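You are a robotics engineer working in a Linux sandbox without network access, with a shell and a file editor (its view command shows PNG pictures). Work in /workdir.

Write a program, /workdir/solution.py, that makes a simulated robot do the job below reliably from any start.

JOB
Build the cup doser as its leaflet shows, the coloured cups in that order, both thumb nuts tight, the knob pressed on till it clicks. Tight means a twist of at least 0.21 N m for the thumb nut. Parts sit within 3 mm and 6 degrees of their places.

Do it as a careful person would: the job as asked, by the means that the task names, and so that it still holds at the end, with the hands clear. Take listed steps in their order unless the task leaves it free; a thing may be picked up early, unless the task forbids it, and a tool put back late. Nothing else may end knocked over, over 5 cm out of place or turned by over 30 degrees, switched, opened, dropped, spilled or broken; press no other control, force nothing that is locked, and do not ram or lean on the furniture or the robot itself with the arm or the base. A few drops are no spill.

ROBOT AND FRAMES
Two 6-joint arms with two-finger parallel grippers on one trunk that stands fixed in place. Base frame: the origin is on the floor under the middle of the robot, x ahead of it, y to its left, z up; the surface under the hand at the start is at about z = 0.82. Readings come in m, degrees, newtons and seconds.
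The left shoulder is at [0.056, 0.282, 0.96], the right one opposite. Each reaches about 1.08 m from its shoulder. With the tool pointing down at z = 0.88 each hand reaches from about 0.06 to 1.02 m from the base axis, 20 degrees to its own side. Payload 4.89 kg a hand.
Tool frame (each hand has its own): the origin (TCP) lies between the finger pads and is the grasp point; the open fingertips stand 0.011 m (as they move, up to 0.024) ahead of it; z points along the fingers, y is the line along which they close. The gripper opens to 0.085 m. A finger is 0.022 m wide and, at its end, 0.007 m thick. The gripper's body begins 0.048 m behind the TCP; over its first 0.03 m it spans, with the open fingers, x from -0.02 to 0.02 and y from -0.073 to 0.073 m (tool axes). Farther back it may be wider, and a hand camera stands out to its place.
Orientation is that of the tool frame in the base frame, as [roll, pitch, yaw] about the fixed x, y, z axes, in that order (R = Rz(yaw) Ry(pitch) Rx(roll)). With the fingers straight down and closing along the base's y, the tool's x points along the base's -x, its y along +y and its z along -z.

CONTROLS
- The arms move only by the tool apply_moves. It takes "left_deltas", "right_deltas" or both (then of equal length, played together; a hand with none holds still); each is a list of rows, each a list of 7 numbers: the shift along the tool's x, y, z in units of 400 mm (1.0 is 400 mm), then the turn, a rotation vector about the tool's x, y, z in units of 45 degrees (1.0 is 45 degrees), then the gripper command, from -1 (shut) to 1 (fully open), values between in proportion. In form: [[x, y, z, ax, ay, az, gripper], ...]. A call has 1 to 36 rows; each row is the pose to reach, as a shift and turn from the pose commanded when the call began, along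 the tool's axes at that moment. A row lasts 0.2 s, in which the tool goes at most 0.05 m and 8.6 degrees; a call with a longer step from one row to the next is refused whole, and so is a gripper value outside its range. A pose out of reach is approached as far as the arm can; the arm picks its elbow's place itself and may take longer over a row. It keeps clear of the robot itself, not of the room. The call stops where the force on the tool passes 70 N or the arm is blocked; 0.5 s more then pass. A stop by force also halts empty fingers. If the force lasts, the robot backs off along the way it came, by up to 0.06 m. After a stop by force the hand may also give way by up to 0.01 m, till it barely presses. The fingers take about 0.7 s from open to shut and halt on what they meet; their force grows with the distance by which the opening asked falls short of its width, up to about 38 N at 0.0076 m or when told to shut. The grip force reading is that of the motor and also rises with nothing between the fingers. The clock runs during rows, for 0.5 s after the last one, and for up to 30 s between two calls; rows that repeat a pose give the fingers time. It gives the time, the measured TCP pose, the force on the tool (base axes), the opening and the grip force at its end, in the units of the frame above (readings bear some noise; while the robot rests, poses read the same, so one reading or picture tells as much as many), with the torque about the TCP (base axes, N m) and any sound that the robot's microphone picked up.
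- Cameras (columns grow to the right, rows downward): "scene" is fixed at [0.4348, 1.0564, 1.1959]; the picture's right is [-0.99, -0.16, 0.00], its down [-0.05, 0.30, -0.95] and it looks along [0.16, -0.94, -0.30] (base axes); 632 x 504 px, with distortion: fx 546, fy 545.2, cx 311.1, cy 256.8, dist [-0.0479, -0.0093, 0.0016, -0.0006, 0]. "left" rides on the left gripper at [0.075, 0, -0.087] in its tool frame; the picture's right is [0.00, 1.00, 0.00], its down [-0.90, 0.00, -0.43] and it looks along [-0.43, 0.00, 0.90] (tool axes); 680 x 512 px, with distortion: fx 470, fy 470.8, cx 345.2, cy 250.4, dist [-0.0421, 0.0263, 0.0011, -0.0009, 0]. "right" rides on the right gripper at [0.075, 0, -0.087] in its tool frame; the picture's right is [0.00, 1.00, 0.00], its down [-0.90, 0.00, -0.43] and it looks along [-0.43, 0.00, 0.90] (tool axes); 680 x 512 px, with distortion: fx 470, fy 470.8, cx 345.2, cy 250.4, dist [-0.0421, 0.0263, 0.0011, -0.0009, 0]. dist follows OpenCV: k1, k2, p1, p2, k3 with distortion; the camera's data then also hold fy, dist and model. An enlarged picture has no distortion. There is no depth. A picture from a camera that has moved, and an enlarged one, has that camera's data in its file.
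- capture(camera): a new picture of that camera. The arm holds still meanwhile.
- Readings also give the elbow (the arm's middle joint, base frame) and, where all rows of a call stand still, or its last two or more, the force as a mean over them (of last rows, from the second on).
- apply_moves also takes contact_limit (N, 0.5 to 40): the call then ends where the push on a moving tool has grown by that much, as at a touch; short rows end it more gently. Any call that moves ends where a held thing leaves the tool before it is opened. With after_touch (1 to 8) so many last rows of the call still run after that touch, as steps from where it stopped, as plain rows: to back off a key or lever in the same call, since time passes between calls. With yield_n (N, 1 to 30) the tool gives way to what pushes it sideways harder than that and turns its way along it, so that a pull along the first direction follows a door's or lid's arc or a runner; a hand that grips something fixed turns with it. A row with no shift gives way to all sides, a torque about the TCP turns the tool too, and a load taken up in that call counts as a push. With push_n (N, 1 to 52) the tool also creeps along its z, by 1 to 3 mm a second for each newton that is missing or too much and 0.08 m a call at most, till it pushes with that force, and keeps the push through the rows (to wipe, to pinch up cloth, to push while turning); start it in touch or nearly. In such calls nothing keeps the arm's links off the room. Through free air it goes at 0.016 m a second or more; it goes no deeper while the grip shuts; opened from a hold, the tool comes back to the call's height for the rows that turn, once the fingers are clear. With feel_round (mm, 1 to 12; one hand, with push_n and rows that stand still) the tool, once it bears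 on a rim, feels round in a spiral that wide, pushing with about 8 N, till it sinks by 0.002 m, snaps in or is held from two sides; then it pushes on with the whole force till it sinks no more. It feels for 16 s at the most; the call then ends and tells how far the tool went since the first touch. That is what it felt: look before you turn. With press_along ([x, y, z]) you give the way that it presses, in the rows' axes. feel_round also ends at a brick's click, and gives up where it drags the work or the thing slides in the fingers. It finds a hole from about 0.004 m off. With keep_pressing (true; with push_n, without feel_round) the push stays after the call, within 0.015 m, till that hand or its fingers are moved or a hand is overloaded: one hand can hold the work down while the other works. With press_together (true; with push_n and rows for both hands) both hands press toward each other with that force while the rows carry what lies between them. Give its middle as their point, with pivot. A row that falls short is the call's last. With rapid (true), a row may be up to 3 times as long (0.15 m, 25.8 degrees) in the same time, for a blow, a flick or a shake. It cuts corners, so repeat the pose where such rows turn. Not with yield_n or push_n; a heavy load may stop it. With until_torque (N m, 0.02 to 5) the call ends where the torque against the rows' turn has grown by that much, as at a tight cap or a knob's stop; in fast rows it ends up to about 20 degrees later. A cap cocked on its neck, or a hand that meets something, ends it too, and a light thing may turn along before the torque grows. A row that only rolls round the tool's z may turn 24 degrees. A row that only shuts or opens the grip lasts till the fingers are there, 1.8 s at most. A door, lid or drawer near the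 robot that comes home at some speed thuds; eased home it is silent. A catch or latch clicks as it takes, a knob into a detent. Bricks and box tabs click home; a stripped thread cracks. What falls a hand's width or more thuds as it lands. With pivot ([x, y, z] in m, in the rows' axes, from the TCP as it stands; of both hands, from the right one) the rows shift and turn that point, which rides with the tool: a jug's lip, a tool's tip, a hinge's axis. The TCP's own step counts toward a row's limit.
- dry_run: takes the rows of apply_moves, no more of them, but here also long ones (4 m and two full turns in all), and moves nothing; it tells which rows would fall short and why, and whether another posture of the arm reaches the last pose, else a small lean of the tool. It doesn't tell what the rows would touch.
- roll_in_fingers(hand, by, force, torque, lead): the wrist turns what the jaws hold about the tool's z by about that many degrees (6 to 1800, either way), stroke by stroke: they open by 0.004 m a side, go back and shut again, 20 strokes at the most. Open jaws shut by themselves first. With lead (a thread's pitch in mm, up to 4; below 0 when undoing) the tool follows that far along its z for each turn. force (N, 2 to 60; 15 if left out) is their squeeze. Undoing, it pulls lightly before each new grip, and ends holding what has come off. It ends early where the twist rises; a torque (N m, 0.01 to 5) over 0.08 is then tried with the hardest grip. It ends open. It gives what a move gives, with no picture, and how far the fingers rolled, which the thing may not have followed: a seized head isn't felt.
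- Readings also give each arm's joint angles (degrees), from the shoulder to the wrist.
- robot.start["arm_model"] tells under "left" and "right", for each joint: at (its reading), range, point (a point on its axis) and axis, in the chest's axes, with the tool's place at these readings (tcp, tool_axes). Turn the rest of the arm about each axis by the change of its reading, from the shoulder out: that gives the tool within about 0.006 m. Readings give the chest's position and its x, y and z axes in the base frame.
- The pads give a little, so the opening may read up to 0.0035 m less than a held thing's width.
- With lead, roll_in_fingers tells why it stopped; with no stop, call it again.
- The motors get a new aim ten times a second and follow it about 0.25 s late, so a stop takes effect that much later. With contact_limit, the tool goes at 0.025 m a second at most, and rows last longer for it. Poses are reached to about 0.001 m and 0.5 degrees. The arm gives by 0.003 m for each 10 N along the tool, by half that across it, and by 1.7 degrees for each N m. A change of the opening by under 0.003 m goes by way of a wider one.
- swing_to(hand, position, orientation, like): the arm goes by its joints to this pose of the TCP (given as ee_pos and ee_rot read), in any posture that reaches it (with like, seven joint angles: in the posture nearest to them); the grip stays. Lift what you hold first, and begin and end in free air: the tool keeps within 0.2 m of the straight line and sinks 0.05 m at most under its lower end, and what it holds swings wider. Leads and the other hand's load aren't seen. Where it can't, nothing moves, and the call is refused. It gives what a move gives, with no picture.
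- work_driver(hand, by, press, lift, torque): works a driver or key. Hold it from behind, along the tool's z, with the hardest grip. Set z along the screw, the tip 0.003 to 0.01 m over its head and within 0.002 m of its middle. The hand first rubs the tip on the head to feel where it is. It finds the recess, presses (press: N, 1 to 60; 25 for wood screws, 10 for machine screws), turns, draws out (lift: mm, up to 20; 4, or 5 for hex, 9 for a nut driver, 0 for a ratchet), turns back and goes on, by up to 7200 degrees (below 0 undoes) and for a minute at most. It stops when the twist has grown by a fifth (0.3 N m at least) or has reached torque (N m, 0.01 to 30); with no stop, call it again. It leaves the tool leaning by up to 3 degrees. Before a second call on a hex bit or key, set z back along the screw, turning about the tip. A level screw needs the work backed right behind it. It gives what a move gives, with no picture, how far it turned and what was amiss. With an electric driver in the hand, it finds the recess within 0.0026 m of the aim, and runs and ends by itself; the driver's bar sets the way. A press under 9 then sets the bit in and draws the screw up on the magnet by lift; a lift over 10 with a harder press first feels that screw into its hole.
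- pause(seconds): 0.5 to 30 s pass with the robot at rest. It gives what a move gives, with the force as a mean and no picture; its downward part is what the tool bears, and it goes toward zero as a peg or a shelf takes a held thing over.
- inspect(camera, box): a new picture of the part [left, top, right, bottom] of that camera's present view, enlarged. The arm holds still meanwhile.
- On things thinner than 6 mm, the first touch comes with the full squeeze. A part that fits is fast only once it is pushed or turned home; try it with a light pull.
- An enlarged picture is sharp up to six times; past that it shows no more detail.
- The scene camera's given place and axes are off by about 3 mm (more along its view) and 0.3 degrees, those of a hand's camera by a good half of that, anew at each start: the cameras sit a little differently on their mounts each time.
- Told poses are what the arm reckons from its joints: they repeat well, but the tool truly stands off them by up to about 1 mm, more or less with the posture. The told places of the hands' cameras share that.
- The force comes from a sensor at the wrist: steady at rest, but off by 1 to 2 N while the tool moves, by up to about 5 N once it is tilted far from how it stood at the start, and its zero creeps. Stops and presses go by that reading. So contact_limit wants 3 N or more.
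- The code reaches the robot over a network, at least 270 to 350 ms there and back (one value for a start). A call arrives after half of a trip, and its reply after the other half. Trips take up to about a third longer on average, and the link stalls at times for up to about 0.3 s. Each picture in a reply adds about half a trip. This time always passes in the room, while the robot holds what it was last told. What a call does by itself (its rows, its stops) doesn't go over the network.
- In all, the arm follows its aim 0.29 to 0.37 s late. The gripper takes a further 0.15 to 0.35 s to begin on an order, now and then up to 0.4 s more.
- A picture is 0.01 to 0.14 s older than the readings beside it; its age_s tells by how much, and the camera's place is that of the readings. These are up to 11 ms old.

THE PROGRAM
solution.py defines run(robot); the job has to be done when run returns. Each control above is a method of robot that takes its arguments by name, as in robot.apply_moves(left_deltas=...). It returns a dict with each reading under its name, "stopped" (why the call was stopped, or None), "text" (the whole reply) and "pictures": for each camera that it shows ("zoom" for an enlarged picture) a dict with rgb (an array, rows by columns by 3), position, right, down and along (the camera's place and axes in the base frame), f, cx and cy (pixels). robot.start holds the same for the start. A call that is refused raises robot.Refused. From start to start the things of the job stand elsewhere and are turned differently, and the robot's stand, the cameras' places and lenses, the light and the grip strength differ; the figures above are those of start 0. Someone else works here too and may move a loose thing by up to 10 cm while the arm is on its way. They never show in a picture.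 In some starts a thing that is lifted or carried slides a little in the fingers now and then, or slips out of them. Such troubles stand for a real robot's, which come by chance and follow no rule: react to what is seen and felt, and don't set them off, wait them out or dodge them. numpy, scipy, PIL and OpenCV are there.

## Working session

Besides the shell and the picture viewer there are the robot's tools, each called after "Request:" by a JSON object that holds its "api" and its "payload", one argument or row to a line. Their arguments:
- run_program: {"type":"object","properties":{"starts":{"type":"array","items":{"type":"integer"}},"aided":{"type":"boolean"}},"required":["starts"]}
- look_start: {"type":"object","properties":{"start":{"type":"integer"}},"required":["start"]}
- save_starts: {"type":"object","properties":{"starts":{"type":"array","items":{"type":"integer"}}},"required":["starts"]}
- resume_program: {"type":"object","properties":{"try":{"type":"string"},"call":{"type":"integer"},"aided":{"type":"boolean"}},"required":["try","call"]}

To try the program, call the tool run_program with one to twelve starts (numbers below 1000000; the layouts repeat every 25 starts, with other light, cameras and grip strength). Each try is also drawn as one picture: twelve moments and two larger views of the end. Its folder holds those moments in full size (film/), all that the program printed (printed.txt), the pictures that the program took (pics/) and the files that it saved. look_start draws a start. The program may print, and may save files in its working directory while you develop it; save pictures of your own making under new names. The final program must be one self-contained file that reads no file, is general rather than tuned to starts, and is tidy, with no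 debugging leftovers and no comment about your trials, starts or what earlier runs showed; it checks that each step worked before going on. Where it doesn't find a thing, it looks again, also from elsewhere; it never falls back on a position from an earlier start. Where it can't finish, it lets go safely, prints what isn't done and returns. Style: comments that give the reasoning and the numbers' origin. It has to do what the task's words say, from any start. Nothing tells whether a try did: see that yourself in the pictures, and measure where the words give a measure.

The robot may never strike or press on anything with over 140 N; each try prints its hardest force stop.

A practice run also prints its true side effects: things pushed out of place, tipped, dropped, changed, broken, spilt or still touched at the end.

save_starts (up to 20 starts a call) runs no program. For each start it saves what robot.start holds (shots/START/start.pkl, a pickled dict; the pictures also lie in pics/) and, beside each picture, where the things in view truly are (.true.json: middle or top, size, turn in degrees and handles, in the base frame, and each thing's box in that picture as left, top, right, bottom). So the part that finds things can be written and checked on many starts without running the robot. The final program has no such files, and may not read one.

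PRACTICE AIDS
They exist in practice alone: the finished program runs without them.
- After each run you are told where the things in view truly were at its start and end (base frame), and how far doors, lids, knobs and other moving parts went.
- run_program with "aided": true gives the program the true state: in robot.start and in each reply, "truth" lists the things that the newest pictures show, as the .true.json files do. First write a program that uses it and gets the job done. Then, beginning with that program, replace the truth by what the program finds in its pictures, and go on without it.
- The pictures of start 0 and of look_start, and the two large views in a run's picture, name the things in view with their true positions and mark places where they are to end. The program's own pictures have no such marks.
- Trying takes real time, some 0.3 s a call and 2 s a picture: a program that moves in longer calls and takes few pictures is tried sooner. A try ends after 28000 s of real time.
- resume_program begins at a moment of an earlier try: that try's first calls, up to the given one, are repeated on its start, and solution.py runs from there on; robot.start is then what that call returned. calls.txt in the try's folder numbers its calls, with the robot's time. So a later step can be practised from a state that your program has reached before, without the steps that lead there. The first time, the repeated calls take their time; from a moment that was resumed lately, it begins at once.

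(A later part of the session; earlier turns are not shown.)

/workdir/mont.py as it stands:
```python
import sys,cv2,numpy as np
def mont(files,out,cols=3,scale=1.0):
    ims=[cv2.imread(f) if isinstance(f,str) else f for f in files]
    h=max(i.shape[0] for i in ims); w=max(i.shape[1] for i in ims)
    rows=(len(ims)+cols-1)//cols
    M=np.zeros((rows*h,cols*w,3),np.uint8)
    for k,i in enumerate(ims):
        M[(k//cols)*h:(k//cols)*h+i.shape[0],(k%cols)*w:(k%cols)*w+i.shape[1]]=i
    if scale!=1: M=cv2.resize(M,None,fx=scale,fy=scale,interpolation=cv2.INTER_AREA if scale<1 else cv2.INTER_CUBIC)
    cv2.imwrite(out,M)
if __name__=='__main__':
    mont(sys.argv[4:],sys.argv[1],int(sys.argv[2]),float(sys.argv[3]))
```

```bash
                    if kind is NUT:
                        self.tighten(part, step)
                    if kind is KNOB:
                        self.press(part, step)
                    part.T = squared(part.T, self.seat(step), kind.period) if kind is not WHEEL else part.T
                    self.bench.built.append(part)
                    self.todo.remove(step)
                    return
            except Mishap as mishap:
                print('Trying again:', mishap)
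                upset = True
        raise Trouble('the %s could not be put in' % kind.name)

    def true_wheel(self):
        """Turn the wheel back by one of its cups if it has moved. Gives pictures of the doser."""
        for _ in range(4):
            pictures = self.two_views(self.bench.at(0, 0, 40), (0.27, 0.32))
            self.read_wheel(pictures)
            askew = self.askew(WHEEL)
            if abs(askew) < 1.5:  # that moves a cup by 1.3 mm
                return pictures
            plans = [(plan_carry(self.bench, self.arms_for(cup.middle), cup, [(0, cup.T)], (-30, 20)), cup)
                     for cup in self.built(*CUP.values())]
            plan, cup = min(plans, key=lambda item: item[0].cost if item[0] else np.inf)
            if not plan:
                break
            try:
                self.grasp(cup, plan)
                plan.arm.load = None
                plan.arm.move(*(self.about_spindle(-share * askew) @ plan.arm.T for share in (0.25, 0.5, 0.75, 1)),
                              pace=0.003, contact_limit=TOUCH)
                self.let_go(plan.arm)
            except Mishap as mishap:
                print('Trying again:', mishap)
                self.recover()
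            for part in self.built(WHEEL, *CUP.values()):
                part.T = self.about_spindle(-askew) @ part.T
        raise Trouble('the wheel stands askew')

    def review(self, pictures):
        """The built parts that the pictures show not to be in their places."""
        amiss = []
        for part in self.bench.built:
            others = self.bench.things(part)
            thing = fit(Thing(part.shape, part.T), pictures, (1, 1, 1, 1, 1, 1), others=others, reach=2 * MM)
            share, count = edge_share(thing, pictures, others)
            log('review', part.shape.name, '%.2f %d' % (share, count), ((thing.middle - part.middle) / MM).round(1))
            if count > 30 and (share < 0.25 or not close_to(thing.T, part.T, 3 * MM, 6)):
                amiss.append(part.shape.name)
        show(pictures, self.bench.built, self.bench.things())
        return amiss

    def prepare(self):
        self.find_base()
        pictures = []
        for arm in self.arms:
            self.tune(arm)
            pictures += self.sweep(arm)
        self.take_stock(pictures)

    def build(self):
        for panel in PANELS:
            for step in panel:
                if step in self.todo:
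                    checkpoint(self, step.kind.name)
                    self.install(step, panel)
            if panel[0].kind in CUP.values() and not self.built(SPACER):
                self.true_wheel()
        amiss = self.review(self.true_wheel())
        if amiss:
            raise Trouble('these are no longer seen in their places: ' + ', '.join(amiss))

    def withdraw(self):
        """Set down whatever is held and take the hands clear."""
        self.recover()
        for arm in self.arms:
            arm.opening = OPEN
            if not self.parked(arm):
                self.drive(arm, self.parking(arm))

E
python3 - <<'E'
def sub(path, a, b, n=1):
    s=open(path).read(); assert s.count(a)>=1, (path,a); open(path,'w').write(s.replace(a,b,n))
P='/workdir/src/g_plan.py'
sub(P,'def free_spots(bench, part, towards, count=5):','def free_spots(bench, part, towards, shunned=None):')
sub(P,'''    found = []
    while len(found) < count and''','''    if shunned is not None:
        costs[np.linalg.norm(spots - shunned, axis=1) < 0.15] = np.inf
    found = []
    while len(found) < 5 and''')
sub(P,'def plan_regrasp(bench, arms, part, towards):','def plan_regrasp(bench, arms, part, towards, shunned=None):')
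sub(P,'free_spots(bench, part, towards)\n    if not','free_spots(bench, part, towards, shunned)\n    if not')
E
cat > dev.py <<'E'

# ---- development harness
import pickle, os, time, traceback, re
np.set_printoptions(suppress=True, linewidth=200)
class Counting:
    def __init__(s, robot, n=0): s._r=robot; s.n=n; s.start=robot.start; s.Refused=robot.Refused; s.clock=0
    def __getattr__(s, name):
        f=getattr(s._r,name)
        def g(*a,**k):
            s.n+=1; r=f(*a,**k); s.clock=r.get('clock',s.clock)
            if r.get('heard') and r['heard']!='snap': log('HEARD',r['heard'])
            if r.get('stopped') and 'as much as was asked' not in r['stopped'] and name=='apply_moves': log('STOP',r['stopped'][:140])
            return r
        return g
ROBOT=[None]
def tail(r): return ' | '.join(l for l in r['text'].split('\n') if not re.match(r'(left|right)_|chest|clock|(left|right) joints',l))[:260]
def log(*a):
    with open('log.txt','a') as f: print('[%d]'%ROBOT[0].n,*a,file=f,flush=True)
_print=print
def print(*a,**k):
    if 'file' in k: return _print(*a,**k)
    log('##',*a); _print('[%d]'%ROBOT[0].n,*a,flush=True)
def show(pictures,things,others=()):
    for i,p in enumerate(pictures):
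        im=p.rgb[...,::-1].copy()
        for t in things:
            if t is None: continue
            P,tg=outline(p,t,others)
            if len(P)<4: continue
            _,miss,clear=find_edges(p,P,tg,0.7*MM)
            for uv,c in zip(p.project(P),clear): cv2.circle(im,tuple(np.round(uv*16).astype(int)),16,(0,255,0) if c>.5 else (255,0,255),-1,cv2.LINE_AA,4)
        cv2.imwrite('o%03d%s.jpg'%(ROBOT[0].n,'ab'[i] if len(pictures)==2 else ''),im[::-1,::-1],[cv2.IMWRITE_JPEG_QUALITY,80])
def checkpoint(job,tag):
    log('=====',tag,'t=%.0f cpu=%.0f'%(ROBOT[0].clock,time.process_time()))
    th=lambda t:(t.T,t.last_seen)
    b=job.bench; steps=[s for p in PANELS for s in p]
    st=dict(n=ROBOT[0].n,tag=tag,base=b.base.T,parts=[th(p) for p in b.parts],built=[b.parts.index(p) for p in b.built],todo=[steps.index(s) for s in job.todo],
        arms=[{k:(b.parts.index(v) if k=='load' and v else v) for k,v in vars(a).items() if k not in('robot','reply','lens')}|dict(lens={k:(v[:,:,:0] if k=='rgb' else v) for k,v in a.lens.items()}) for a in job.arms])
    pickle.dump(st,open('c%03d.pkl'%st['n'],'wb'))
def restore(robot,path):
    st=pickle.load(open(path,'rb')); r=ROBOT[0]=Counting(robot,st['n']) if robot else None; job=Job.__new__(Job); job.bench=b=Bench(Thing(BASE,st['base']))
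    for p,(T,l) in zip(b.parts,st['parts']): p.T,p.last_seen=T,l
    steps=[s for p in PANELS for s in p]
    b.built=[b.parts[i] for i in st['built']]; job.arms=[]; job.todo=[steps[i] for i in st.get('todo',range(15))]
    for d in st['arms']:
        a=Arm.__new__(Arm); a.heard=''; vars(a).update(d); a.robot=r; a.reply=robot and robot.start
        if a.load is not None: a.load=b.parts[a.load]
        job.arms.append(a)
    return job
def finish(job,fresh):
    try:
        if fresh: job.prepare(); log('missing',[p.shape.name for p in job.bench.parts if p.T is None])
        job.build(); print('Done.')
    except Trouble as t: print('Stopped:',t,[s.kind.name for s in job.todo]); checkpoint(job,'stopped')
    except Exception: print(traceback.format_exc()[-900:])
    try: job.withdraw()
    except Exception: print(traceback.format_exc()[-900:])
    log('end t=%.0f cpu=%.0f'%(ROBOT[0].clock,time.process_time()))
E
cat > m1.py <<'E'
def run(robot):
    ROBOT[0]=Counting(robot); finish(Job(ROBOT[0]),True)
E
sh mk.sh m1.py && python3 -m pyflakes solution.py; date
```

```text
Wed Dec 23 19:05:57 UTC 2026
python3.13: No module named pyflakes
```

Request:
{"api": "run_program", "payload": {
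  "starts": [30,35]
}}

```text
start 30: the program ran to its end; ended at 1316 s after 464 calls; force stops 0; side effects: none; picture: runs/016_start30/film.png
truly, at the start (base frame, m): brass collar middle [0.637, 0.381, 0.839], turned -72.0 degrees; cup wheel middle [0.746, 0.315, 0.845], turned -90.0 degrees; green dose cup middle [0.642, -0.339, 0.85], turned -131.0 degrees; yellow dose cup middle [0.787, -0.262, 0.85], turned 125.0 degrees; red dose cup middle [0.864, 0.172, 0.84], turned 77.0 degrees; green dose cup middle [0.714, -0.161, 0.85], turned -133.0 degrees; yellow dose cup middle [0.729, -0.24, 0.85], turned 53.0 degrees; red dose cup middle [0.87, -0.047, 0.84], turned -12.0 degrees; blue bridge middle [0.796, 0.09, 0.846], turned -90.0 degrees; feed throat middle [0.878, -0.168, 0.852], turned -71.0 degrees; black spacer middle [0.849, 0.329, 0.846], turned 163.0 degrees; black spacer middle [0.846, 0.407, 0.846], turned -151.0 degrees; thumb nut middle [0.66, -0.168, 0.838], turned 104.0 degrees; thumb nut middle [0.761, -0.09, 0.838], turned -81.0 degrees; spindle knob middle [0.604, 0.289, 0.841], turned -149.0 degrees; doser base middle [0.67, 0.09, 0.875], turned -90.0 degrees
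truly, at the end (base frame, m): cup wheel middle [0.67, 0.09, 0.879], turned -91.0 degrees; green dose cup middle [0.668, 0.042, 0.866], turned 153.0 degrees; yellow dose cup middle [0.711, 0.065, 0.866], turned 129.0 degrees; red dose cup middle [0.711, 0.113, 0.866], turned 78.0 degrees; green dose cup middle [0.67, 0.138, 0.866], turned -171.0 degrees; yellow dose cup middle [0.629, 0.115, 0.866], turned 52.0 degrees; red dose cup middle [0.628, 0.067, 0.866], turned -6.0 degrees; blue bridge middle [0.67, 0.09, 0.901], turned -90.0 degrees; feed throat middle [0.67, 0.042, 0.921], turned -55.0 degrees; black spacer middle [0.67, 0.194, 0.871], turned 160.0 degrees; black spacer middle [0.67, -0.016, 0.871], turned -148.0 degrees; thumb nut middle [0.67, -0.015, 0.913], turned 78.0 degrees; thumb nut middle [0.67, 0.195, 0.913], turned -106.0 degrees; spindle knob middle [0.67, 0.09, 0.917], turned -155.0 degrees
truly, parts that move: reset button slides from 0 (shut) to 4 (open) mm: -0 at the start, -0 to -0 on the way, -0 at the end; gauge plunger slides from 0 (shut) to 45 (open) mm: -0 at the start, -0 to -0 on the way, -0 at the end
[74] Trying again: the fingers did not close on the wheel as they should
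[197] Trying again: the green cup slipped out of the fingers
[463] Done.

start 35: the program ran to its end; ended at 1212 s after 441 calls; force stops 0; side effects: none; picture: runs/016_start35/film.png
truly, at the start (base frame, m): brass collar middle [0.617, 0.417, 0.839], turned 93.0 degrees; cup wheel middle [0.746, 0.365, 0.845], turned -90.0 degrees; green dose cup middle [0.856, -0.052, 0.84], turned 66.0 degrees; yellow dose cup middle [0.729, -0.266, 0.85], turned 33.0 degrees; red dose cup middle [0.598, -0.032, 0.85], turned -151.0 degrees; green dose cup middle [0.863, 0.132, 0.84], turned 148.0 degrees; yellow dose cup middle [0.753, -0.168, 0.85], turned 112.0 degrees; red dose cup middle [0.847, -0.113, 0.84], turned 149.0 degrees; blue bridge middle [0.796, 0.14, 0.846], turned -90.0 degrees; feed throat middle [0.843, -0.251, 0.852], turned 134.0 degrees; black spacer middle [0.791, 0.485, 0.855], turned -47.0 degrees; black spacer middle [0.665, 0.555, 0.855], turned 80.0 degrees; thumb nut middle [0.728, -0.094, 0.838], turned -121.0 degrees; thumb nut middle [0.652, -0.316, 0.828], turned 118.0 degrees; spindle knob middle [0.601, 0.365, 0.841], turned 109.0 degrees; doser base middle [0.67, 0.14, 0.875], turned -90.0 degrees
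truly, at the end (base frame, m): cup wheel middle [0.67, 0.14, 0.879], turned -91.0 degrees; green dose cup middle [0.669, 0.092, 0.866], turned 21.0 degrees; yellow dose cup middle [0.711, 0.115, 0.866], turned 34.0 degrees; red dose cup middle [0.712, 0.164, 0.866], turned -152.0 degrees; green dose cup middle [0.671, 0.188, 0.866], turned 110.0 degrees; yellow dose cup middle [0.629, 0.165, 0.866], turned 115.0 degrees; red dose cup middle [0.628, 0.117, 0.866], turned 155.0 degrees; blue bridge middle [0.67, 0.14, 0.901], turned -90.0 degrees; feed throat middle [0.671, 0.093, 0.921], turned 158.0 degrees; black spacer middle [0.67, 0.245, 0.871], turned -42.0 degrees; black spacer middle [0.67, 0.035, 0.871], turned 75.0 degrees; thumb nut middle [0.67, 0.245, 0.913], turned -147.0 degrees; thumb nut middle [0.67, 0.035, 0.913], turned 13.0 degrees; spindle knob middle [0.67, 0.14, 0.917], turned 110.0 degrees; check scale tare button middle [0.599, -0.685, 0.839], slid to -0.0 (shut 0.0, open 0.002)
truly, parts that move: reset button slides from 0 (shut) to 4 (open) mm: -0 at the start, -0 to -0 on the way, -0 at the end; gauge plunger slides from 0 (shut) to 45 (open) mm: -0 at the start, -0 to -0 on the way, -0 at the end; check scale tare button slides from 0 (shut) to 2 (open) mm: -0 at the start, -0 to -0 on the way, -0 at the end
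[440] Done.
```

```bash
cd /workdir; grep -v stock runs/016_start30/log.txt | cut -c1-200
```

```text
[11] tuned 0.67 [0.67   0.0901 0.8476]
[32] tuned 0.66 [0.6695 0.0895 0.847 ]
[44] missing []
[44] ===== collar t=79 cpu=70
[49] close collar score 0.90 lean 1 [0.6373 0.3811 0.8409]
[49] plan left tilt 0 cost 4.5 [ 3. -1.  0.] [ 0. -0. -0.]
[51] hover share 0.93 [-0.1 -0.1 -0. ]
[54] grip gap 28.8 of 30.0 miss [ 0.4  0.2 -0.1] [-0.6 -0.6  0.3] 39.0
[57] in hand share 0.89 [-0.2  0.2 -0.4] [ 0.1  0.9 -0.1]
[57] base [ 0.   -0.31  0.12] 0.63 351
[61] lowered None [ 0.3 -0.3  0.6] [-1.   0.3  5.5] 
[62] check collar share 0.85 [ 0.3 -0.2  0.1] lean 0.7
[65] check collar share 0.88 [-0.  -0.3  0.7] lean 0.7
[65] ===== wheel t=158 cpu=72
[69] close wheel score 0.84 lean 0 [0.7462 0.3149 0.8474]
[69] plan left tilt 0 cost 2.6 [ 0. -0. -0.] [ 0. -0. -0.]
[71] hover share 0.89 [ 0.2 -0.1  0.1]
[74] grip gap 0.0 of 28.0 miss [-0.6  0.4  0.1] [-0.7  0.3  0.4] 29.0
[74] ## Trying again: the fingers did not close on the wheel as they should
[79] close wheel score 0.05 lean 4 [0.7464 0.3158 0.846 ]
[89] close wheel score 0.86 lean 0 [0.7178 0.357  0.8472]
[89] plan left tilt 0 cost 3.2 [ 1. -0.  0.] [ 0. -0. -0.]
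[91] hover share 0.91 [ 0.2 -0.4  0. ]
[94] grip gap 28.0 of 28.0 miss [ 0.1 -0.3 -0.1] [-0.6  0.1  0.8] 39.1
[97] in hand share 0.74 [0.  0.3 0.1] [-0.1  0.3  0. ]
[97] base [-0.27 -0.13 -0.21] 0.51 278
[101] lowered None [ 0.2 -0.1  0.3] [-0.3  0.2  4.3] 
[102] check wheel share 0.86 [-0.3  0.2  0.2] lean 0.2
[105] check wheel share 0.82 [-0.5 -0.3  0.2] lean 0.2
[105] ===== red cup t=249 cpu=79
[109] close red cup score 0.90 lean 1 [0.8643 0.172  0.8418]
[109] plan left tilt 0 cost 4.5 [-3. -1.  0.] [ 0. -0.  0.]
[111] hover share 0.89 [ 0.1 -0.  -0. ]
[114] grip gap 30.4 of 31.0 miss [-0.   0.4  0.1] [0.3 0.2 0.9] 39.7
[117] in hand share 0.76 [0.3 0.1 0.7] [ 0.2  1.1 -0.2]
[117] wheel [-0.41 -0.29 18.11] askew 0.22 share 0.82
[121] lowered None [ 0.4  0.4 -0.2] [-0.5  0.3  3.2] 
[122] check red cup share 0.82 [0.5 0.3 0.1] lean 0.6
[125] check red cup share 0.91 [0.3 0.1 0.1] lean 0.2
[125] ===== green cup t=291 cpu=82
[130] close green cup score 0.83 lean 0 [ 0.714  -0.1608  0.8518]
[130] plan right tilt 0 cost 4.2 [-3.  0. -0.] [-40.  -0.   0.]
[132] hover share 0.83 [ 0.4 -0.2 -0.1]
[135] grip gap 30.8 of 31.0 miss [-0.3  0.1  0.5] [0.2 0.1 0.3] 38.2
[138] in hand share 0.79 [-0.2 -0.2 -0.4] [-0.1  0.3  0. ]
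[138] wheel [ 0.   -0.07 18.21] askew 0.19 share 0.80
[142] lowered None [-0.5  0.6  0.7] [-0.7 -0.7  5.4] 
[143] check green cup share 0.86 [-0.5 -0.1 -0.4] lean 0.8
[146] check green cup share 0.89 [-0.6 -0.1  0.3] lean 0.7
[146] ===== yellow cup t=340 cpu=86
[150] close yellow cup score 0.89 lean 0 [ 0.7289 -0.2398  0.8522]
[150] plan right tilt 0 cost 4.0 [ 0. -0. -0.] [ 0. -0.  0.]
[152] hover share 0.85 [ 0.3 -0.4 -0. ]
[155] grip gap 30.8 of 31.0 miss [ 0.2  0.2 -0.3] [0.2 0.1 0.8] 38.8
[158] in hand share 0.77 [-0.2 -0.3 -0.4] [-0.1  0.7  0.1]
[158] wheel [ 0.06  0.21 18.63] askew 0.53 share 0.84
[162] lowered None [0.4 0.6 1.2] [-0.5 -0.7  5.1] 
[163] check yellow cup share 0.90 [0.5 0.5 0.1] lean 0.8
[166] check yellow cup share 0.95 [0.6 0.4 0.3] lean 0.9
[166] ===== red cup t=384 cpu=89
[170] close red cup score 0.88 lean 1 [ 0.8701 -0.0468  0.8419]
[170] plan right tilt 0 cost 4.7 [-4. -1.  0.] [ 1. -0.  0.]
[172] hover share 0.83 [ 0.2 -0.4 -0. ]
[175] grip gap 30.4 of 31.0 miss [-0.1  0.5  0.2] [-0.2 -0.4  0.4] 38.9
[178] in hand share 0.82 [-0.1 -0.9 -0.3] [ 0.4  1.  -0.4]
[178] wheel [ 0.1   0.19 18.76] askew -0.32 share 0.84
[182] lowered None [0.2 0.8 0.5] [-0.8 -1.2  5.6] 
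[183] check red cup share 0.83 [0.2 1.1 0. ] lean 1.0
[186] check red cup share 0.94 [-0.1  0.9 -0. ] lean 0.4
[186] ===== green cup t=428 cpu=93
[190] close green cup score 0.84 lean 0 [ 0.6421 -0.3385  0.8519]
[190] plan right tilt 0 cost 4.0 [-3.  0.  0.] [-40.  -0.   0.]
[192] hover share 0.77 [-0.  -0.6 -0.1]
[195] grip gap 30.8 of 31.0 miss [ 0.   0.  -0.2] [-0.2 -0.1  0.2] 38.6
[197] HEARD thud
[197] STOP stopped in row 13 (right hand): the held thing left the tool; the commanded pose is now the measured one
[197] ## Trying again: the green cup slipped out of the fingers
[207] close green cup score 0.83 lean 0 [ 0.6474 -0.2641  0.852 ]
[207] plan right tilt 0 cost 4.7 [-5.  0.  0.] [-40.  -0.   0.]
[209] hover share 0.77 [ 0.1 -0.3 -0.1]
[212] grip gap 30.8 of 31.0 miss [-0.5 -0.2  0.5] [-0.8  0.4 -0.1] 38.8
[215] in hand share 0.72 [-0.  -0.3 -0.1] [-0.4  0.9  0.3]
[215] wheel [-0.19  0.02 18.46] askew -1.08 share 0.81
[219] lowered None [-0.3 -0.4  0.4] [-0.7 -0.8  5.3] 
[220] check green cup share 0.84 [ 0.1 -0.4 -0.6] lean 0.7
[223] check green cup share 0.83 [-0.4 -0.4  0.1] lean 0.5
[223] ===== yellow cup t=513 cpu=100
[227] close yellow cup score 0.87 lean 1 [ 0.7868 -0.2619  0.852 ]
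[227] plan right tilt 0 cost 4.3 [-4. -1.  0.] [-1. -0.  0.]
[229] hover share 0.82 [ 0.4 -0.1  0. ]
[232] grip gap 30.8 of 31.0 miss [ 0.4  0.2 -0.1] [-0.2  0.   0.5] 38.7
[235] in hand share 0.80 [ 0.  -0.4  0. ] [ 0.1  1.2 -0.1]
[235] wheel [-0.14  0.12 18.71] askew -1.11 share 0.82
[239] lowered None [ 0.4 -0.4  0.4] [-0.8 -0.5  5. ] 
[240] check yellow cup share 0.79 [ 0.3 -0.1  0.4] lean 0.5
[243] check yellow cup share 0.89 [0.4 0.1 0.6] lean 0.7
[247] wheel [-0.29  0.27 19.04] askew -1.19 share 0.80
[247] ===== spacer t=565 cpu=104
[252] close spacer score 0.89 lean 0 [0.8494 0.329  0.8476]
[252] plan left tilt 0 cost 3.0 [ 3. -0. -0.] [ 0. -0. -0.]
[254] hover share 0.91 [-0.2 -0.1 -0.1]
[257] grip gap 20.0 of 20.0 miss [-0.  -0.1 -0.1] [-1.   0.3  0.7] 39.3
[260] in hand share 0.74 [-0.   0.4  0. ] [-0.2  1.4  0.2]
[260] base [ 0.14 -0.26  0.12] 0.61 192
[264] lowered touch [ 0.8 -0.1  0.4] [-1.3  0.6  1.1] 
[265] check spacer share 0.80 [ 1.2 -0.6 -0.1] lean 0.1
[268] check spacer share 0.88 [ 0.8 -0.5  0.3] lean 0.2
[268] ===== spacer t=613 cpu=106
[272] close spacer score 0.91 lean 0 [0.8465 0.407  0.8473]
[272] plan left tilt 0 cost 3.0 [-2. -0.  0.] [ 0. -0. -0.]
[274] hover share 0.87 [ 0.1 -0.  -0. ]
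[277] grip gap 19.2 of 20.0 miss [-0.3  0.2 -0.7] [-1.5  0.8  0.7] 39.4
[280] in hand share 0.79 [-0.1  0.5 -0.1] [ 0.1  0.7 -0.1]
[280] base [-0.68 -0.21  0.06] 0.68 172
[284] lowered None [0.7 0.  0.4] [-2.1  1.3  4.7] 
[285] check spacer share 0.80 [ 0.5 -0.4 -0.9] lean 0.4
[288] check spacer share 0.80 [ 0.1 -0.6 -0.2] lean 0.0
[288] ===== bridge t=657 cpu=107
[292] close bridge score 0.79 lean 0 [0.7959 0.0901 0.8477]
[292] plan left tilt 0 cost 3.3 [-90.  -0.   0.] [-90.  -0.   0.]
[294] hover share 0.87 [ 0.1 -0.4  0.1]
[297] grip gap 42.0 of 42.0 miss [-0.1  0.1  0.3] [-1.5  1.9  0.4] 38.7
[300] in hand share 0.88 [0.1 0.  0.3] [ 0.   0.2 -0.2]
[300] base [ 0.15 -0.02  0.04] 0.28 54
[304] lowered None [-0.1 -0.8 -0.3] [-1.2  0.   2. ] 
[305] check bridge share 0.86 [-0.  -0.6  0.3] lean 0.2
[308] check bridge share 0.84 [ 0.1 -0.4  0.1] lean 0.1
[308] ===== thumb nut t=696 cpu=108
[312] close thumb nut score 0.82 lean 1 [ 0.761  -0.0899  0.8395]
[312] plan left tilt 0 cost 4.5 [-1. -1. -0.] [ 0. -0. -0.]
[314] hover share 0.83 [ 0.6 -0.3 -0. ]
[317] grip gap 29.6 of 29.4 miss [ 0.1 -0.1 -0.1] [-1.4  0.6  1. ] 39.1
[320] in hand share 0.82 [0.  0.2 0.1] [-0.  -0.3 -0. ]
[320] base [ 0.08 -0.14 -0.33] 0.55 153
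[324] lowered touch [ 0.8 -0.1  7.8] [-1.3  0.6  2. ] 
[325] check thumb nut share 0.85 [0.9 0.1 7.6] lean 0.5
[328] check thumb nut share 0.87 [ 0.3 -0.2  8. ] lean 0.3
[334] roll 1060.0 None [-1.3  0.5 -0.5] -151.4
[339] roll 1060.0 None [-0.9  1.2  0.4] -151.5
[344] roll 28.0 the twist at the wrist rose to the torque asked for [-1.2  1.2  0.2] 22.1
[346] check thumb nut share 0.88 [ 0.7 -0.2 -0.1] lean 0.5
[359] twists [0.   0.04 0.11 0.08 0.03 0.16 0.15 0.23 0.42 0.5 ] 38.9 
[361] ===== thumb nut t=948 cpu=110
[366] close thumb nut score 0.81 lean 1 [ 0.66   -0.1676  0.8398]
[366] plan right tilt 0 cost 3.9 [ 3. -0. -1.] [ 0. -0. -0.]
[368] hover share 0.82 [ 0.  -0.1 -0. ]
[371] grip gap 29.2 of 29.4 miss [0.2 0.2 0.6] [-0.2 -0.4  0. ] 38.5
[374] in hand share 0.80 [-0.1 -0.7 -0.3] [-0.  -0.8 -0. ]
[374] base [-0.82 -0.16 -0.69] 0.68 124
[378] lowered touch [0. 0. 9.] [-0.1  0.4  1.7] 
[379] check thumb nut share 0.84 [0.4 0.3 7. ] lean 0.6
[382] check thumb nut share 0.86 [-0.2  0.1  7.5] lean 0.6
[388] roll 1030.0 None [-0.3 -0.2  0.4] 153.1
[394] roll 1030.0 None [-0.2  0.4  0.3] 153.0
[400] roll 79.0 the twist at the wrist rose to the torque asked for [-0.5 -0.1  0.1] 132.6
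[402] check thumb nut share 0.85 [-1.3  0.2 -0. ] lean 0.1
[415] twists [0.   0.09 0.14 0.11 0.08 0.17 0.25 0.29 0.41] 38.9 
[417] ===== knob t=1211 cpu=112
[422] close knob score 0.88 lean 1 [0.6042 0.2891 0.8432]
[422] plan left tilt 0 cost 3.5 [5. 0. 1.] [ 0. -0. -0.]
[424] hover share 0.86 [-0.4 -0.2 -0.1]
[427] grip gap 25.6 of 26.0 miss [ 0.4 -0.2  0.1] [-1.2  1.4 -0.2] 38.9
[430] in hand share 0.73 [0.  0.4 0.1] [ 0.1  0.6 -0.1]
[430] base [-0.57 -0.14 -0.34] 0.70 182
[434] lowered None [0.4 0.3 0.4] [-2.4  2.8  4.6] snap
[435] check knob share 0.74 [ 0.1 -0.3  0.3] lean 0.1
[438] check knob share 0.81 [-0.2 -0.4  0.1] lean 0.1
[438] ===== feed throat t=1255 cpu=113
[443] close feed throat score 0.88 lean 0 [ 0.878  -0.1681  0.8539]
[443] plan right tilt -20 cost 3.7 [  4. -20.  -0.] [ 20. -20.   0.]
[445] hover share 0.80 [-0.3  0.1 -0.1]
[448] grip gap 52.0 of 53.2 miss [ 0.2 -0.   0.1] [-0.5  0.6 -0.2] 38.2
[451] in hand share 0.74 [ 0.1 -0.7  0.1] [ 0.1  0.4 -1.2]
[455] lowered None [ 0.5 -0.   0.2] [-0.1  0.5  2.5] 
[456] check feed throat share 0.78 [0.3 0.4 0.3] lean 0.3
[459] check feed throat share 0.86 [0.2 0.4 0.4] lean 0.1
[463] wheel [-0.17  0.27 18.51] askew -1.30 share 0.77
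[463] review collar 0.00 0 [0. 0. 0.]
[463] review wheel 0.71 86 [-0.2 -0.3 -0.5]
[463] review red cup 0.62 62 [-0.2  0.1  0.1]
[463] review green cup 0.34 12 [-0.3  0.  -0.4]
[463] review yellow cup 0.88 98 [-0.1 -0.   0.1]
[463] review red cup 0.87 91 [ 0.2  0.2 -0. ]
[463] review green cup 0.00 0 [-0.5 -0.1 -0. ]
[463] review yellow cup 0.78 60 [ 0.1 -0.2  0.2]
[463] review spacer 0.73 17 [ 0.4 -0.1 -0.4]
[463] review spacer 0.74 16 [-0.  -0.5 -0.2]
[463] review bridge 0.88 141 [ 0.2  0.5 -0.1]
[463] review thumb nut 0.73 88 [ 0.3  0.3 -0.4]
[463] review thumb nut 0.67 72 [ 0.  -0.1 -0.2]
[463] review knob 0.70 68 [-0.3 -0.   0.3]
[463] review feed throat 0.70 238 [0.8 0.6 0.1]
[463] ## Done.
[464] end t=1316 cpu=116
```

```bash
cd /workdir && grep -E "twists|roll|review|wheel|pressed|felt|HEARD|STOP|end|shift" runs/016_start35/log.txt | cut -c1-200; ls runs/016_start30/o4[56]*; python3 mont.py v/m.png 2 1 runs/016_start30/o463*.jpg
```

```text
[42] stock wheel 0.95 [0.746 0.365 0.848] 0
[63] ===== wheel t=147 cpu=77
[67] close wheel score 0.94 lean 0 [0.7461 0.3651 0.8476]
[80] check wheel share 0.92 [ 0.1 -0.1  0.5] lean 0.2
[83] check wheel share 0.93 [-0.   0.2  0.4] lean 0.1
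[95] wheel [-0.11  0.17 18.81] askew 0.05 share 0.92
[115] wheel [ 0.11 -0.11 18.51] askew 0.49 share 0.87
[136] wheel [-0.09 -0.03 18.96] askew 0.16 share 0.89
[156] wheel [ 0.19 -0.37 18.91] askew -0.86 share 0.87
[176] wheel [ 0.41 -0.03 18.9 ] askew -0.64 share 0.85
[196] wheel [ 0.59 -0.28 18.61] askew -1.09 share 0.84
[209] wheel [ 0.09  0.36 18.92] askew -0.80 share 0.83
[286] STOP stopped in row 3 (left hand): it sank and bears again, or is held from two sides; the commanded pose is now the measured one
[286] felt the left tool went since the first touch: [-0.0003, 0.0002, -0.0004] | stopped in row 3 (left hand): it sank and bears again, or is held from two sides; the commanded pose is now the measur
[297] roll 1050.0 None [ 0.6 -1.9  0.2] -146.8
[300] roll 1060.0 None [ 0.4 -0.8  0.4] -157.0
[305] roll 39.0 the twist at the wrist rose to the torque asked for [ 0.2 -1.4  0.5] 10.6
[330] twists [ 0.    0.06  0.09  0.11  0.06 -0.03  0.06  0.15  0.2   0.29  0.26  0.28  0.21  0.18  0.14  0.09  0.1   0.03 -0.09  0.25] 25.6 
[359] roll 1020.0 None [-0.7 -1.1 -0.6] 146.8
[365] roll 1020.0 None [-0.2 -0.6 -0.4] 146.5
[371] roll 78.0 the twist at the wrist rose to the torque asked for [-0.1 -0.8  0.1] 146.5
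[394] twists [0.   0.07 0.09 0.14 0.16 0.27 0.32 0.23 0.22 0.15 0.14 0.08 0.05 0.02 0.06 0.31 0.32] 25.7 
[440] wheel [-0.1   0.63 18.76] askew -0.69 share 0.77
[440] review collar 0.00 0 [0. 0. 0.]
[440] review wheel 0.73 87 [-0.1 -0.2 -0.7]
[440] review red cup 0.64 64 [-0.1  0.4  0.5]
[440] review green cup 0.64 12 [ 0.3 -0.4  0.2]
[440] review yellow cup 0.94 73 [-0.  -0.   0.1]
[440] review red cup 0.89 80 [ 0.3  0.1 -0. ]
[440] review green cup 0.84 20 [-0.4  0.1  0. ]
[440] review yellow cup 0.86 58 [-0.4 -0.5 -0.1]
[440] review spacer 0.78 18 [ 0.5  0.2 -0.2]
[440] review spacer 0.79 18 [ 0.3  0.2 -0.4]
[440] review bridge 0.90 142 [-0.3  0.5 -0.2]
[440] review thumb nut 0.77 86 [ 0.4  0.3 -0.3]
[440] review thumb nut 0.72 74 [ 0.4  0.3 -0.3]
[440] review knob 0.77 67 [-0.1  0.4  0.5]
[440] review feed throat 0.78 235 [0.3 0.9 0.1]
[441] end t=1212 cpu=115
runs/016_start30/o451.jpg
runs/016_start30/o456.jpg
runs/016_start30/o459.jpg
runs/016_start30/o463a.jpg
runs/016_start30/o463b.jpg
```

View /workdir/v/m.png

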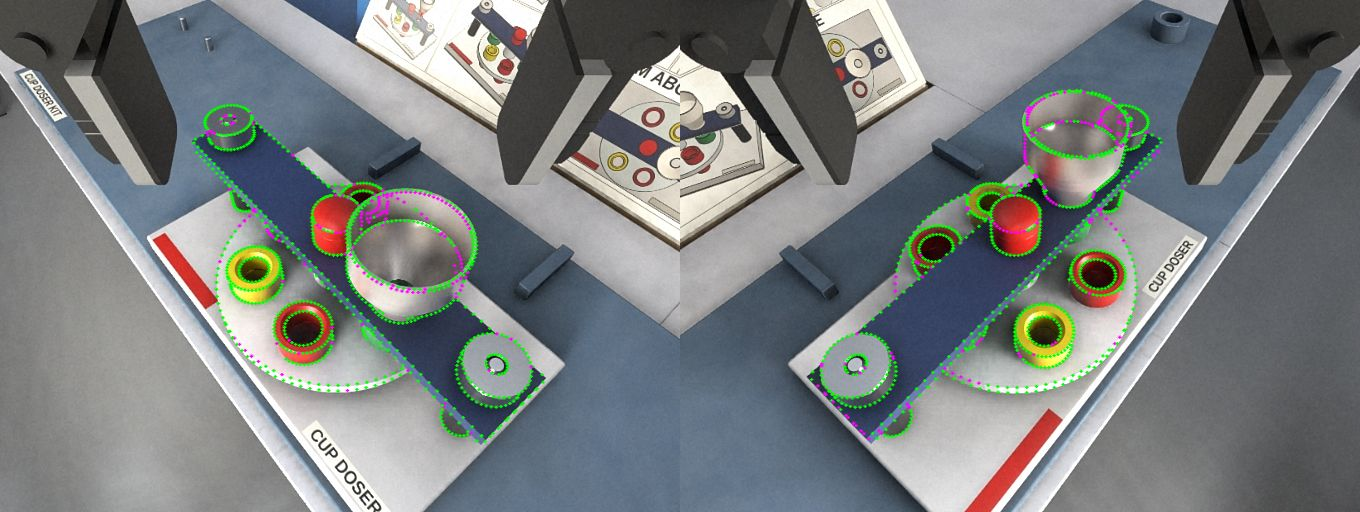

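```bash
cd /workdir && for d in 016_start30 016_start35; do echo $d; ls -l --time-style=full-iso runs/$d/c*.pkl runs/$d/solution.py runs/$d/film.png runs/$d/log.txt | awk '{print $7,$9}' | cut -c1-8,19-; done; grep -E "lowered|check thumb|plan" runs/016_start35/log.txt | sed -n '19,34p'; nproc
```

```text
016_start30
19:10:12 runs/016_start30/c044.pkl
19:11:40 runs/016_start30/c065.pkl
19:13:45 runs/016_start30/c105.pkl
19:14:37 runs/016_start30/c125.pkl
19:15:37 runs/016_start30/c146.pkl
19:16:36 runs/016_start30/c166.pkl
19:17:31 runs/016_start30/c186.pkl
19:19:06 runs/016_start30/c223.pkl
19:20:10 runs/016_start30/c247.pkl
19:21:02 runs/016_start30/c268.pkl
19:21:53 runs/016_start30/c288.pkl
19:22:34 runs/016_start30/c308.pkl
19:28:36 runs/016_start30/c361.pkl
19:34:51 runs/016_start30/c417.pkl
19:35:38 runs/016_start30/c438.pkl
00:00:00 runs/016_start30/film.png
19:36:43 runs/016_start30/log.txt
19:07:31 runs/016_start30/solution.py
016_start35
19:10:05 runs/016_start35/c042.pkl
19:11:29 runs/016_start35/c063.pkl
19:12:32 runs/016_start35/c083.pkl
19:13:35 runs/016_start35/c103.pkl
19:14:30 runs/016_start35/c123.pkl
19:15:27 runs/016_start35/c144.pkl
19:16:19 runs/016_start35/c164.pkl
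19:17:10 runs/016_start35/c184.pkl
19:18:11 runs/016_start35/c209.pkl
19:19:03 runs/016_start35/c229.pkl
19:20:00 runs/016_start35/c249.pkl
19:20:48 runs/016_start35/c269.pkl
19:27:08 runs/016_start35/c332.pkl
19:33:30 runs/016_start35/c396.pkl
19:34:15 runs/016_start35/c416.pkl
00:00:00 runs/016_start35/film.png
19:35:19 runs/016_start35/log.txt
19:07:29 runs/016_start35/solution.py
[233] plan left tilt 0 cost 2.5 [ 4. -0.  0.] [ 0. -0.  0.]
[245] lowered touch [0.9 0.1 1. ] [-0.3 -1.1  0.9] 
[253] plan left tilt 0 cost 3.3 [-90.   0.   0.] [-90.   0.   0.]
[265] lowered None [ 0.5 -0.   0. ] [-0.6  0.1  3.3] 
[273] plan left tilt 0 cost 4.4 [ 3. -1. -0.] [ 0. -0.  0.]
[285] lowered touch [-0.5 -1.  16.4] [ 0.2 -0.5 -1. ] 
[287] lowered touch [ 0.6 -0.   7. ] [ 0.7 -1.2 -0.7] 
[288] check thumb nut share 0.92 [ 1.  -0.2  7. ] lean 0.2
[291] check thumb nut share 0.88 [ 0.4 -0.1  7.8] lean 0.5
[307] check thumb nut share 0.91 [ 0.7 -0.1  0. ] lean 0.6
[337] plan right tilt 0 cost 4.0 [79.  1. -0.] [ 0. -0.  0.]
[349] lowered touch [ 0.4 -0.1  8.6] [-0.4 -0.7  0.3] 
[350] check thumb nut share 0.88 [ 0.5 -0.3  7.2] lean 0.2
[353] check thumb nut share 0.86 [ 0.1 -0.3  7.9] lean 0.6
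[373] check thumb nut share 0.85 [-0.9 -0.5  0. ] lean 0.5
[401] plan left tilt 0 cost 3.4 [-1.  0.  0.] [ 0. -0.  0.]
2
```

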